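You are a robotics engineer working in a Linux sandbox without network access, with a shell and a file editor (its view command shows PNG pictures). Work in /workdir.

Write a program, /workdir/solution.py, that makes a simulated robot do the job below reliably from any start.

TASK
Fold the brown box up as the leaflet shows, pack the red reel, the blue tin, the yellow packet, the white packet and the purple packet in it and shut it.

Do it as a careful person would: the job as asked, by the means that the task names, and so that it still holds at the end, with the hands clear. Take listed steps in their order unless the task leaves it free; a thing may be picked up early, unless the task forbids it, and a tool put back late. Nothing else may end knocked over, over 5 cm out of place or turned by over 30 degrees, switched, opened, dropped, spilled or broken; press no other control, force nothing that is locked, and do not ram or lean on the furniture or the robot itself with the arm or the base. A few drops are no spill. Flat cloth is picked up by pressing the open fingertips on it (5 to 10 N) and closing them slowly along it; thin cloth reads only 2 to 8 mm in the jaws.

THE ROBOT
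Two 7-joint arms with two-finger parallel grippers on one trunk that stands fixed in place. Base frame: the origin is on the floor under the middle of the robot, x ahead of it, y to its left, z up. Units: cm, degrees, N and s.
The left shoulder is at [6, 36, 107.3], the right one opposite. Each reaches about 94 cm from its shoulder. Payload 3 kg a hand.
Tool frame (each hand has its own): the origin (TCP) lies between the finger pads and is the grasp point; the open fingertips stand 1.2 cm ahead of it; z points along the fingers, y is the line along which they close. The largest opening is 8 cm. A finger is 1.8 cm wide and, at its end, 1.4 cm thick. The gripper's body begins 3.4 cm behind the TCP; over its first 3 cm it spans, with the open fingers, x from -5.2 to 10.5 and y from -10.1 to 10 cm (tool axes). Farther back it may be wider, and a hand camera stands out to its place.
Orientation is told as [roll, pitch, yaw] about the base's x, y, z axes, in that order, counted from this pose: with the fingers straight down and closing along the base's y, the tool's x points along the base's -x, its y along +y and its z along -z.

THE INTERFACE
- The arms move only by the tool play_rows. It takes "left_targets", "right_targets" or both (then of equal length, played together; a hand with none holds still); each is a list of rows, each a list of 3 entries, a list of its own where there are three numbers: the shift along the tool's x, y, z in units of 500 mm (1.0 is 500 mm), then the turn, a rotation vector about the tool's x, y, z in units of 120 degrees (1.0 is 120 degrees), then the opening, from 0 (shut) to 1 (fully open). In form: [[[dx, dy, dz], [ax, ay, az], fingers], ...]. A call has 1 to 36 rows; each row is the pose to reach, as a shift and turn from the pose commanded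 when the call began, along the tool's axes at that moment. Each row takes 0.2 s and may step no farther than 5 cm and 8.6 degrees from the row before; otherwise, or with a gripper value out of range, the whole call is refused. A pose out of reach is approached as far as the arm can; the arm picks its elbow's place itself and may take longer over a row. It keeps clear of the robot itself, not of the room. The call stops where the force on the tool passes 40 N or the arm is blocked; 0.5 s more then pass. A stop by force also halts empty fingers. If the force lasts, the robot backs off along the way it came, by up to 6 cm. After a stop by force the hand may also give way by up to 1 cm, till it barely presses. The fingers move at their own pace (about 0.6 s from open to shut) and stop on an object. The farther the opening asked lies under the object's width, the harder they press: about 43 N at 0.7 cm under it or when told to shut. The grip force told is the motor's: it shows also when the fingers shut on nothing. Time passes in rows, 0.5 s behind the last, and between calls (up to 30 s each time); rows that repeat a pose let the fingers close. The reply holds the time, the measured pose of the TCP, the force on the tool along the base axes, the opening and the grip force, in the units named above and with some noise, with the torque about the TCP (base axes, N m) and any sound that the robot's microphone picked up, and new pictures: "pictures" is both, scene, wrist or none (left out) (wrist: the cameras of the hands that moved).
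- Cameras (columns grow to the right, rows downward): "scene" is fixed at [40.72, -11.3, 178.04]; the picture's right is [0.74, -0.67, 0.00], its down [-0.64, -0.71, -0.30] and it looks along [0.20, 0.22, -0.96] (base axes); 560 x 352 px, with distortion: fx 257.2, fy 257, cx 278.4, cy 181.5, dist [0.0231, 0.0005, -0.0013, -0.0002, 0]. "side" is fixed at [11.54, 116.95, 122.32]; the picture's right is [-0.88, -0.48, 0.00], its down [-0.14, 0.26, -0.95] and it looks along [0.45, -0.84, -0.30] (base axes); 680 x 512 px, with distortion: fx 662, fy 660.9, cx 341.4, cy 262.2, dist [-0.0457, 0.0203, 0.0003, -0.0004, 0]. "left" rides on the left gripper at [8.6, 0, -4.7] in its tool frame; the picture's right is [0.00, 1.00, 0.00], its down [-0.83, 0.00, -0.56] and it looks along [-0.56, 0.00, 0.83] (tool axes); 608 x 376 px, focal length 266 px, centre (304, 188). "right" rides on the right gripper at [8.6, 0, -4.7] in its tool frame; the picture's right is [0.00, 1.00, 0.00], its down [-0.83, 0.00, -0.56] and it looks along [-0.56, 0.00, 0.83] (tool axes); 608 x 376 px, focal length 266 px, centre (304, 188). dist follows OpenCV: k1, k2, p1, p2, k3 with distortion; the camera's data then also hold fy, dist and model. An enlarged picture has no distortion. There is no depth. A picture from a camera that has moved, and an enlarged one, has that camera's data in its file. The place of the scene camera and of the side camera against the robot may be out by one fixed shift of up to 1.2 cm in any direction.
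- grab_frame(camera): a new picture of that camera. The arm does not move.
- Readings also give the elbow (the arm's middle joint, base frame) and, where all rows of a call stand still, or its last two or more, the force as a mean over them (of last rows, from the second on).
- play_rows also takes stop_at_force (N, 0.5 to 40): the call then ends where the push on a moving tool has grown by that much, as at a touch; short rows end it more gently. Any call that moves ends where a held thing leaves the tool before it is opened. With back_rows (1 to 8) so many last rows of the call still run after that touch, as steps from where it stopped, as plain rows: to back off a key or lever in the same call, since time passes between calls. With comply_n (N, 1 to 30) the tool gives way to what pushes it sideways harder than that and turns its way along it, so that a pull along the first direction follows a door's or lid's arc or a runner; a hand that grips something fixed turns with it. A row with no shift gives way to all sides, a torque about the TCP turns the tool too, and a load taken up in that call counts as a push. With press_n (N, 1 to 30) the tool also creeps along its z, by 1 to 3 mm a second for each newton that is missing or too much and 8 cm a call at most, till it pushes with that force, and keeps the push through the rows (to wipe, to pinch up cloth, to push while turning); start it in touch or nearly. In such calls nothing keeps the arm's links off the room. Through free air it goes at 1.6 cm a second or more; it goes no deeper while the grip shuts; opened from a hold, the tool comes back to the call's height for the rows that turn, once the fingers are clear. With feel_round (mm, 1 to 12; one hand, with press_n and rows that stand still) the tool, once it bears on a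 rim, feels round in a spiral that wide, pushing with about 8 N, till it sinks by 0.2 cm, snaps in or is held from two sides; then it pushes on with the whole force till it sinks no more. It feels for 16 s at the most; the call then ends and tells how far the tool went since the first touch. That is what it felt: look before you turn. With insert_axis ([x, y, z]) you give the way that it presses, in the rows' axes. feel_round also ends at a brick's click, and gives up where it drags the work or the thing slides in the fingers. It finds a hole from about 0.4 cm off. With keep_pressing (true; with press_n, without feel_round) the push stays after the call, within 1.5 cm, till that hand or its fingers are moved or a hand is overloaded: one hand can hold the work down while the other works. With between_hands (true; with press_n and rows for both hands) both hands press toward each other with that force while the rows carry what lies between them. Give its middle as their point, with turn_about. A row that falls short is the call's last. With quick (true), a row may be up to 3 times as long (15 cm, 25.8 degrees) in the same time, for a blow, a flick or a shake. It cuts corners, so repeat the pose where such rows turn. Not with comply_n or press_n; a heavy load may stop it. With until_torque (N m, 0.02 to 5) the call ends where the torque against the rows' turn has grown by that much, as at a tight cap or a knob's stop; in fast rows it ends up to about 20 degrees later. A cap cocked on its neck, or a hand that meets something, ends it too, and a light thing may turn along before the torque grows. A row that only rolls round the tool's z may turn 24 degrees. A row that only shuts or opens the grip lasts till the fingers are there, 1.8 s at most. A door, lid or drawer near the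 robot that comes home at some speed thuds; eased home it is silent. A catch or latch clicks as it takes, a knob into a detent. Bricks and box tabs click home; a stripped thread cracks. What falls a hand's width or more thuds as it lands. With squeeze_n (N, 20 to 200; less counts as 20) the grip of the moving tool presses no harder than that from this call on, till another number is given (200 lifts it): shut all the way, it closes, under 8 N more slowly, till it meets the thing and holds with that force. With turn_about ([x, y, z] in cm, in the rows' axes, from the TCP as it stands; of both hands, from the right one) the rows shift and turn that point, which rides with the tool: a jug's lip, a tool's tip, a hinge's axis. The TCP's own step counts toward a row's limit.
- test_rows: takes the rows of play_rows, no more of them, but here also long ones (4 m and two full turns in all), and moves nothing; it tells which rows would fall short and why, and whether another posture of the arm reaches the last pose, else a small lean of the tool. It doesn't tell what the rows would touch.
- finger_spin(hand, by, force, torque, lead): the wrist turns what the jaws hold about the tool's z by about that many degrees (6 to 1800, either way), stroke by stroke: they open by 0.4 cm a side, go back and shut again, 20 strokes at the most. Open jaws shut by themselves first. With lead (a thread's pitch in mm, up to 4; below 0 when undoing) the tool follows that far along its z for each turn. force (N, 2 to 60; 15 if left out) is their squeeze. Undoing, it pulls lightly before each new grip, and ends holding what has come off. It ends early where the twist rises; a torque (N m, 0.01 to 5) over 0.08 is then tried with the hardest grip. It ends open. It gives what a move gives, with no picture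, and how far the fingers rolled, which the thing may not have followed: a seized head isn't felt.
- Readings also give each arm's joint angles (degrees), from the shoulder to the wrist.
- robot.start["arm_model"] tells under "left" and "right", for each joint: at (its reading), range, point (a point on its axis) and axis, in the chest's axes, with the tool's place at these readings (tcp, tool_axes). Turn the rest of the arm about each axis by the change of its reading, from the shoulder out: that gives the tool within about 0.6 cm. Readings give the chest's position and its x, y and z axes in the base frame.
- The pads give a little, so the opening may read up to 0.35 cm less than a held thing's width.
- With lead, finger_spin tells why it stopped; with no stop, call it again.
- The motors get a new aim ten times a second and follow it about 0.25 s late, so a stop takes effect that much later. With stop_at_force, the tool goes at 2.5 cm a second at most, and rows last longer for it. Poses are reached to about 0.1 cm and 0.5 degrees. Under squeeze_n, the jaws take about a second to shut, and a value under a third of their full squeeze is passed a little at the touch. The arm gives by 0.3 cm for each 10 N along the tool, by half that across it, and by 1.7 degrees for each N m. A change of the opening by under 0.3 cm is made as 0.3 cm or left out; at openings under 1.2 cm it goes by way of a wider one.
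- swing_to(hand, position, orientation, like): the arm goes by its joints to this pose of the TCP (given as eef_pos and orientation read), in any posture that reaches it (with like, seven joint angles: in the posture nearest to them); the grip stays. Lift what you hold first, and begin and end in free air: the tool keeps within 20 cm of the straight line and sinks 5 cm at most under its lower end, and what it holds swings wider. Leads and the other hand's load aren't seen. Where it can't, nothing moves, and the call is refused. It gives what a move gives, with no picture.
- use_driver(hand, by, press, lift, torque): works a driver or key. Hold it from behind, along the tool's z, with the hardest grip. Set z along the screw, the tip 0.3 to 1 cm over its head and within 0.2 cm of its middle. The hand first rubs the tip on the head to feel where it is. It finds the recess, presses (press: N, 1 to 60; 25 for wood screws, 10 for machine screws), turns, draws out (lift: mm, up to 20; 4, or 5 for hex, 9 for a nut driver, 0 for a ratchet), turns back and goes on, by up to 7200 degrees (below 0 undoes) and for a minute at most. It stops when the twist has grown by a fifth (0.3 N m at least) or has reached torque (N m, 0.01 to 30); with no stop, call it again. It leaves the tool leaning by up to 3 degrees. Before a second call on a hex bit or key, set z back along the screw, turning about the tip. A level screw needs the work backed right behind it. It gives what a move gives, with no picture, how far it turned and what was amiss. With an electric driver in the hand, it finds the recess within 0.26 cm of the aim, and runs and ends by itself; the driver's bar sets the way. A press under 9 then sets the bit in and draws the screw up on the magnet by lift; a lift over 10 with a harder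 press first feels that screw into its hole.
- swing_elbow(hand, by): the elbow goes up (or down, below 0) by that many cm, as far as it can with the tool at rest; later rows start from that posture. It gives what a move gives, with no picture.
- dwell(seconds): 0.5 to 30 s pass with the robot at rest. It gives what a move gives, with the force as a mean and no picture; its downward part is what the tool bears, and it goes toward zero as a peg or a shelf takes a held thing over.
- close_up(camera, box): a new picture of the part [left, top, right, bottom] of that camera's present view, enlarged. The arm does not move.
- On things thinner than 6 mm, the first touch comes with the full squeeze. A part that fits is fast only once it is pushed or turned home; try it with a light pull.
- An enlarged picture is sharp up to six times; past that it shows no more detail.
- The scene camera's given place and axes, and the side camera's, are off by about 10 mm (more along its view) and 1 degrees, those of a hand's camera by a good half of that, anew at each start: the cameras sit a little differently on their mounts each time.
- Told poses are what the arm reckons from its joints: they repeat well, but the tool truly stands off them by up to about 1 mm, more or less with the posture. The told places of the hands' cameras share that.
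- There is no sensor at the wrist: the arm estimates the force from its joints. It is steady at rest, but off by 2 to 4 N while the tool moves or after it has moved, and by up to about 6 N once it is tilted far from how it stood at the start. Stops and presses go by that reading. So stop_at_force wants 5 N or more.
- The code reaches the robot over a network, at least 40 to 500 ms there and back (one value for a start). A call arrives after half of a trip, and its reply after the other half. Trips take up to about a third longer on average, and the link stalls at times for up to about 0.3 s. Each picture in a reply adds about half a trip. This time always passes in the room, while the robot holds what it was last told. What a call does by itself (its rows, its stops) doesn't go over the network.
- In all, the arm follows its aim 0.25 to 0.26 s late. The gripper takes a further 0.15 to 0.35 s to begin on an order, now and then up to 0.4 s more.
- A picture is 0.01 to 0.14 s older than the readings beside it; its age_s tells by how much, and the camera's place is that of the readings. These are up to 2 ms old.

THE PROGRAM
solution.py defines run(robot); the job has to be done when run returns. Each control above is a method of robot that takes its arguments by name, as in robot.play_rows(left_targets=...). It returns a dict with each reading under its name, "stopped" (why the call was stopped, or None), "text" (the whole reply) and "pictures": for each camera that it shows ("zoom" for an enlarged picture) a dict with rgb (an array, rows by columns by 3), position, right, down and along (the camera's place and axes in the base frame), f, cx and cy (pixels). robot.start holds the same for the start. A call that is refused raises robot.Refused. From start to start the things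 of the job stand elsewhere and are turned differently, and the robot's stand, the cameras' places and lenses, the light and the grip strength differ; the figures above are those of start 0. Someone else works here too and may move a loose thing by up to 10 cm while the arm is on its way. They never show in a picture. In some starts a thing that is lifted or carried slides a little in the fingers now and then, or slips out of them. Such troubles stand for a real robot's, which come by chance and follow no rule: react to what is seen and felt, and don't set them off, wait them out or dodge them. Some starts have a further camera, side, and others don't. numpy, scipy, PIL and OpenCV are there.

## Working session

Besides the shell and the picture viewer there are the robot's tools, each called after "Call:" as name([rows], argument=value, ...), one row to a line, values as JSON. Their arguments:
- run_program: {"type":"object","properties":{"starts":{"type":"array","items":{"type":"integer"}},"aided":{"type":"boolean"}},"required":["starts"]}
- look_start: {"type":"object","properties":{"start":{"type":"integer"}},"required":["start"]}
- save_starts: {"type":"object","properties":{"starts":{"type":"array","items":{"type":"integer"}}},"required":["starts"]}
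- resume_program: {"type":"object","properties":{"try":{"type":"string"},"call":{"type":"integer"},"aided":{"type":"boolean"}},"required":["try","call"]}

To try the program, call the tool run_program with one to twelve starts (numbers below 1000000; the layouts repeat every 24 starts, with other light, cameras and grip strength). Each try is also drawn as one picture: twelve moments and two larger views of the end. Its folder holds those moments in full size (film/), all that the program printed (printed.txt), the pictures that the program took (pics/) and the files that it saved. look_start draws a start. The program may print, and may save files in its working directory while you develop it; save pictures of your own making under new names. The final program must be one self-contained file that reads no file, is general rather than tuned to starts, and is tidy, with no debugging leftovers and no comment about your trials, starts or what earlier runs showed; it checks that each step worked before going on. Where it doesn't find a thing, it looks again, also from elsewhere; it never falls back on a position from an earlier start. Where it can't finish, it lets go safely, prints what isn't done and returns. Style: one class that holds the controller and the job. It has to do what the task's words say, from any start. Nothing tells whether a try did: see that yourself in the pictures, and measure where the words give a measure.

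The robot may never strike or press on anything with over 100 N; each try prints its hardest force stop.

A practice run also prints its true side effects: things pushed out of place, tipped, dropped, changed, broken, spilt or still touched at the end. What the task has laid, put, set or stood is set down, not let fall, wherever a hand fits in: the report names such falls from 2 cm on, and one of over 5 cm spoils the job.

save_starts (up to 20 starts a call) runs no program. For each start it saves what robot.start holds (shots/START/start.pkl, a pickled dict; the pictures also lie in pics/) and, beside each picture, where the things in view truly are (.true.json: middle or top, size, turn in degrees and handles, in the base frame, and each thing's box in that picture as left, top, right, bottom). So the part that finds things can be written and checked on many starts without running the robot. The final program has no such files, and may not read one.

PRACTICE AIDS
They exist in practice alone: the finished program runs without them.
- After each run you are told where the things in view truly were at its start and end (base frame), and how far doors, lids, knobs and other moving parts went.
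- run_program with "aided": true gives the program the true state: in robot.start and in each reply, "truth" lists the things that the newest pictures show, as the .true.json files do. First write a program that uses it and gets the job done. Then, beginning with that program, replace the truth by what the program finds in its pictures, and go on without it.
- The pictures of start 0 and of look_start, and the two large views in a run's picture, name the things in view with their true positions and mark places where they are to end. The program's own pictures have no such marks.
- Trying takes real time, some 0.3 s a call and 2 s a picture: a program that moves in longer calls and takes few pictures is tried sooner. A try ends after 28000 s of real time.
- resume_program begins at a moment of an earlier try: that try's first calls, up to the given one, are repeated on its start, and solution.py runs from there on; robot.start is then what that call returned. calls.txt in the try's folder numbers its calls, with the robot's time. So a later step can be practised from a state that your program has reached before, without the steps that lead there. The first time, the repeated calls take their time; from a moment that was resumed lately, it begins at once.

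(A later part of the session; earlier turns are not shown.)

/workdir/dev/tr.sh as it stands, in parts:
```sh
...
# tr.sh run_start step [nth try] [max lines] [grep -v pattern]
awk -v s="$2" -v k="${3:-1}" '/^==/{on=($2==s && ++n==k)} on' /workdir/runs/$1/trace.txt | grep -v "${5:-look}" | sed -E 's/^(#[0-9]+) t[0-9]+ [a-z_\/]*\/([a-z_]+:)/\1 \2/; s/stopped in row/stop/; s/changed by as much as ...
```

```bash
cd /workdir && grep -E "latch_front|roll_front:110" runs/075_start41/trace.txt | sed -E 's/ t[0-9]+ / /; s/ e-?[0-9]+//g' | cut -c1-150
```

```text
#187 roll_front:1101 L(3.1,-7.3,3.9) F0,0,9 w3.0 B51.0,2.0,74.1,180,0 FrWa=90 InWa=96 rFrEa=92 WaTo=37
#188 roll_front:1102 L(3.1,-7.6,3.5) F2,2,11 w2.5 FrWa=89 InWa=107 rFrEa=90 rSi=85
#189 latch_front:1115 L(3.1,-7.8,1.7) F-2,1,2 w2.1 InWa=116 rSi=87 WaTo=47
#190 latch_front:1116 L(3.1,-7.5,1.2) F6,2,25 w2.8 B51.0,1.9,74.1,180,0 InWa=100 WaTo=59
#191 latch_front:1117 L(3.1,-7.3,1.0) F6,1,25 w2.8 InWa=69 rSi=89 WaTo=90
#192 latch_front/wait:1118 L(3.1,-7.4,1.0) F5,1,25 w2.8 R(-10.2,6.2,1.2) F-1,1,12 w0.3 
#193 latch_front:1119 L(3.2,-7.5,1.6) F-1,3,-1 w2.8 B51.0,2.0,74.2,180,0 InWa=84 WaTo=73
#194 latch_front:1121 L(3.2,-8.4,1.5) F1,2,5 w0.9 B51.1,2.0,74.1,180,0 InWa=110 WaTo=70
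#195 latch_front:1122 L(3.1,-8.3,1.1) F4,-1,22 w0.9 InWa=103 WaTo=77
#196 latch_front/grip:1123 L(3.0,-8.4,1.2) F-1,0,1 w3.0 B51.1,2.1,74.2,180,0 
#197 latch_front:1124 L(3.3,-8.4,1.6) F0,-0,-1 w3.0 InWa=98 WaTo=81 ! heard: click, click
#198 latch_front:1125 L(3.1,-8.2,0.9) F6,-4,27 w3.0 B51.1,2.0,74.1,180,0 FrWa=90 InWa=91 WaTo=88
#199 latch_front:1126 L(3.2,-8.4,1.5) F1,0,-0 w3.0 B51.1,2.0,74.2,180,0 
```

```bash
cd /workdir && for s in 38 39 41; do echo "== $s"; awk '/^== 18/{on=1} on' runs/075_start$s/trace.txt | sed -E 's/ t[0-9]+ / /; s/ e-?[0-9]+//g; s/-0([, ])/0\1/g' | tail -n +9 | cut -c1-150; done; grep -E "put|pick" runs/075_start39/trace.txt | sed -n 8,22p | cut -c1-170; grep -A8 "== 14" runs/075_start39/log.txt | cut -c1-200
```

```text
== 38
#440 shut:1180 R(-0.0,4.0,7.6) F-1,2,0 w6.0 B56.1,2.3,74.1,179,0 Li=66
#441 shut:1181 L(-0.1,-9.5,14.5) F0,-1,2 w4.9 lBaEa=96
#442 shut:1182 L(-0.0,-7.6,8.7) F-1,-1,3 w4.9 LiFl=108
#443 shut:1184 L(0.0,-7.8,6.5) F0,-3,2 w4.9 R(-0.1,3.5,6.9) F-2,4,5 w6.0 B56.2,2.3,74.1,179,0 Li=77 LiFl=116
#444 shut:1185 L(0.0,-11.7,8.5) F0,0,0 w4.9 B56.1,2.3,74.1,179,0 LiFl=97
#445 shut:1186 R(-0.1,2.5,5.4) F-1,4,5 w6.0 B56.1,3.0,74.1,179,0 Li=92 LiFl=89
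#446 shut:1188 L(-0.0,-6.0,5.5) F1,0,2 w4.9 
#447 wait:1189 L(-0.0,-6.0,5.5) F1,0,2 w4.9 R(-0.1,2.5,5.4) F-1,3,5 w6.0 
#448 lift:1190 L(0.1,-5.9,13.0) F0,0,1 w4.9 R(-0.0,2.5,12.9) F1,0,1 w6.0 BaWa=88 lBaEa=94
#449 look/travel:322 L(-1.8,-15.6,20.8) F0,0,0 w7.8 R(-2.2,30.4,20.8) F-1,-1,0 w8.0 
#450 look/travel/spread_elbow/swing:368 L(-1.8,-15.6,20.8) F0,-2,-1 w7.8 
#451 look/travel/spread_elbow/swing:368 R(-2.3,30.4,20.8) F0,0,0 w8.0 
== 19 push the box onto the table
#455 travel:322 L(12.9,0.0,10.7) F-1,-1,2 w7.8 rBaEa=93
#456 travel:329 L(12.9,-0.0,2.4) F0,-1,3 w7.8 
#457 push_on:1324 L(3.9,-0.1,2.4) F1,0,0 w7.8 B63.5,2.8,74.1,179,0 Li=89 rBaEa=90 rSi=91
#458 push_on:1325 L(5.8,-0.1,2.5) F-1,0,1 w7.8 
#459 lift:1326 L(5.9,-0.1,10.7) F0,-1,0 w7.8 
#460 look/look/travel:322 L(-1.7,-15.6,20.8) F1,0,0 w7.8 R(-2.4,30.4,20.8) F0,2,0 w8.0 
== 39
#428 shut:1180 R(0.1,4.0,7.6) F1,3,3 w6.0 B51.2,1.9,74.1,179,0 Li=66
#429 shut:1181 L(0.0,-9.6,14.5) F0,-1,1 w4.9 B51.2,2.0,74.1,179,0 
#430 shut:1182 L(0.0,-7.6,8.7) F-1,-4,3 w4.9 LiFl=109
#431 shut:1184 L(-0.0,-7.8,6.6) F2,-4,1 w4.9 R(0.1,3.6,6.8) F1,5,6 w6.0 Li=77 LiFl=117
#432 shut:1185 L(-0.0,-11.7,8.5) F0,2,1 w4.9 LiFl=97
#433 shut:1186 R(0.1,2.6,5.4) F1,5,7 w6.0 B51.2,2.6,74.1,179,0 Li=92 LiFl=89
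#434 shut:1188 L(-0.0,-6.0,5.5) F1,0,4 w4.9 
#435 wait:1189 L(-0.0,-6.0,5.5) F1,0,4 w4.9 R(0.1,2.6,5.4) F0,4,7 w6.0 B51.2,2.7,74.1,179,0 
#436 lift:1190 L(-0.0,-6.0,13.0) F0,1,-1 w4.9 R(0.2,2.5,12.7) F0,2,-1 w6.0 BaWa=88 rBaEa=93
#437 look/travel:322 L(-1.7,-15.6,20.8) F1,1,0 w7.8 R(-2.4,30.3,20.8) F2,-1,0 w7.7 
#438 look/travel/spread_elbow/swing:368 L(-1.7,-15.7,20.9) F-2,1,1 w7.8 
#439 look/travel/spread_elbow/swing:368 R(-2.4,30.4,20.8) F0,0,0 w7.7 
== 19 push the box onto the table
#443 travel:322 L(12.9,0.1,10.8) F-1,0,0 w7.8 
#444 travel:329 L(12.9,0.1,2.5) F0,0,3 w7.8 
#445 push_on:1324 L(4.0,0.1,2.5) F1,1,2 w7.8 B58.6,2.5,74.1,179,0 rBaEa=91
#446 push_on:1325 L(5.9,0.1,2.5) F-1,1,0 w7.8 
#447 lift:1326 L(6.0,0.1,10.8) F0,1,1 w7.8 
#448 look/look/travel:322 L(-1.4,-15.6,20.7) F0,0,0 w7.8 R(-2.5,30.3,20.8) F1,0,-1 w7.7 
== 41
#406 shut:1180 R(-0.0,4.0,7.7) F1,2,2 w6.0 B50.5,1.9,74.1,-180,0 Li=66
#407 shut:1181 L(0.0,-9.5,14.5) F1,1,-1 w4.9 B50.5,2.0,74.1,-180,0 
#408 shut:1182 L(-0.0,-7.6,8.7) F2,-2,0 w4.9 LiFl=107
#409 shut:1184 L(-0.0,-7.8,6.5) F1,-3,0 w4.9 R(-0.0,3.5,6.8) F2,3,2 w6.0 Li=77 LiFl=115
#410 shut:1185 L(0.0,-11.7,8.4) F2,1,-2 w4.9 LiFl=97
#411 shut:1186 R(-0.0,2.6,5.4) F1,3,6 w6.0 B50.5,2.6,74.1,-180,0 Li=92 LiFl=89
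#412 shut:1188 L(0.0,-6.0,5.5) F2,-1,0 w4.9 
#413 wait:1189 L(0.0,-6.0,5.5) F1,0,0 w4.9 R(-0.1,2.6,5.4) F1,3,6 w6.0 
#414 lift:1190 L(0.0,-6.0,13.0) F0,1,-1 w4.9 R(-0.0,2.5,12.8) F-2,1,0 w6.0 BaWa=88 lBaEa=92
#415 look/travel:322 L(-2.0,-15.5,20.8) F1,0,-2 w7.8 R(-2.0,30.4,20.8) F1,0,0 w8.0 
#416 look/travel/spread_elbow/swing:368 L(-2.0,-15.6,20.8) F0,-1,-1 w7.8 
#417 look/travel/spread_elbow/swing:368 R(-2.0,30.4,20.8) F-1,1,0 w8.0 
== 19 push the box onto the table
#421 travel:322 L(13.0,0.0,10.8) F1,1,-2 w7.8 rBaEa=92
#422 travel:329 L(13.0,0.0,2.6) F0,-1,-1 w7.8 
#423 push_on:1324 L(4.0,0.1,2.5) F0,1,-1 w7.8 B57.7,2.6,74.1,-180,0 Li=90 rBaEa=90 rSi=91
#424 push_on:1325 L(6.0,0.0,2.6) F-1,1,-1 w7.8 
#425 lift:1326 L(5.9,0.1,10.9) F-1,1,-2 w7.8 
#426 look/look/travel:322 L(-2.1,-15.6,20.8) F1,0,0 w7.8 R(-1.8,30.5,20.8) F0,0,0 w8.0 
#297 t701 put:1250 L(5.1,-2.7,3.6) F0,2,1 w3.7 e31 
#298 t704 put:1251 L(5.0,-2.7,1.2) F-0,1,3 w3.7 e31  ! stopped in row 9 (left hand): changed by as much as was asked
#299 t706 put/grip:1253 L(5.0,-2.7,1.2) F-0,1,3 w4.5 e31 
#300 t708 put/lift:1254 L(5.0,-2.7,10.8) F-0,-0,0 w4.5 e28 
#311 t738 pick/home_in/travel:322 R(-10.1,42.9,24.7) F2,1,0 w5.8 e13 
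#312 t740 pick/home_in/travel:329 R(-10.1,42.9,8.7) F-0,1,2 w5.8 e24 
#314 t742 pick:1220 R(-10.0,43.0,2.7) F-0,0,2 w5.8 e24 
#315 t744 pick:1221 R(-10.0,43.0,0.8) F-0,-0,1 w5.8 e24 
#316 t747 pick:1223 R(-10.0,43.0,0.8) F-0,-0,1 w3.3 e24 
#317 t748 pick/lift:1225 R(-10.0,43.0,3.3) F-0,-0,-1 w3.3 e24 
#318 t751 put:1248 R(-10.0,43.0,3.3) F-1,1,1 w2.4 e34  ! stopped in row 11 (right hand): the held thing left the tool
#331 t775 pick/home_in/travel:322 R(-10.2,43.0,24.8) F-1,1,0 w5.7 e-6 
#332 t780 pick/home_in/travel/spread_elbow/swing:368 R(-10.2,42.9,24.8) F-1,-1,-0 w5.7 e28 
#333 t782 pick/home_in/travel:329 R(-10.2,42.9,8.8) F1,-0,1 w5.7 e32 
#335 t785 pick:1220 R(-10.1,43.0,2.8) F-1,1,4 w5.7 e32 
== 14 pack the purple packet (call 308, t 720)
   #313 home_in purple packet True [ 60.75 -41.35 160.  ] [60.8, -41.3, 74.9] 161.0 0
   #318 ! pack/put: stopped in row 11 (right hand): the held thing left the tool
  #318 WITHDRAW the thing slipped out of the fingers ['pack', 'put', 'go', 'move']
  #318 t751  [51.2, 1.8, 74.1] 179.0 0 
   search purple packet
   found [ 60.75 -41.25  45.  ] [60.7, -41.3, 74.9]
   #334 home_in purple packet True [ 60.65 -41.35  38.  ] [60.7, -41.3, 74.9] -141.0 0
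  #350 t823 look [ 51.26   1.84 179.1 ] n[138, 139] [51.3, 1.8, 74.1] 179.0 0 
```

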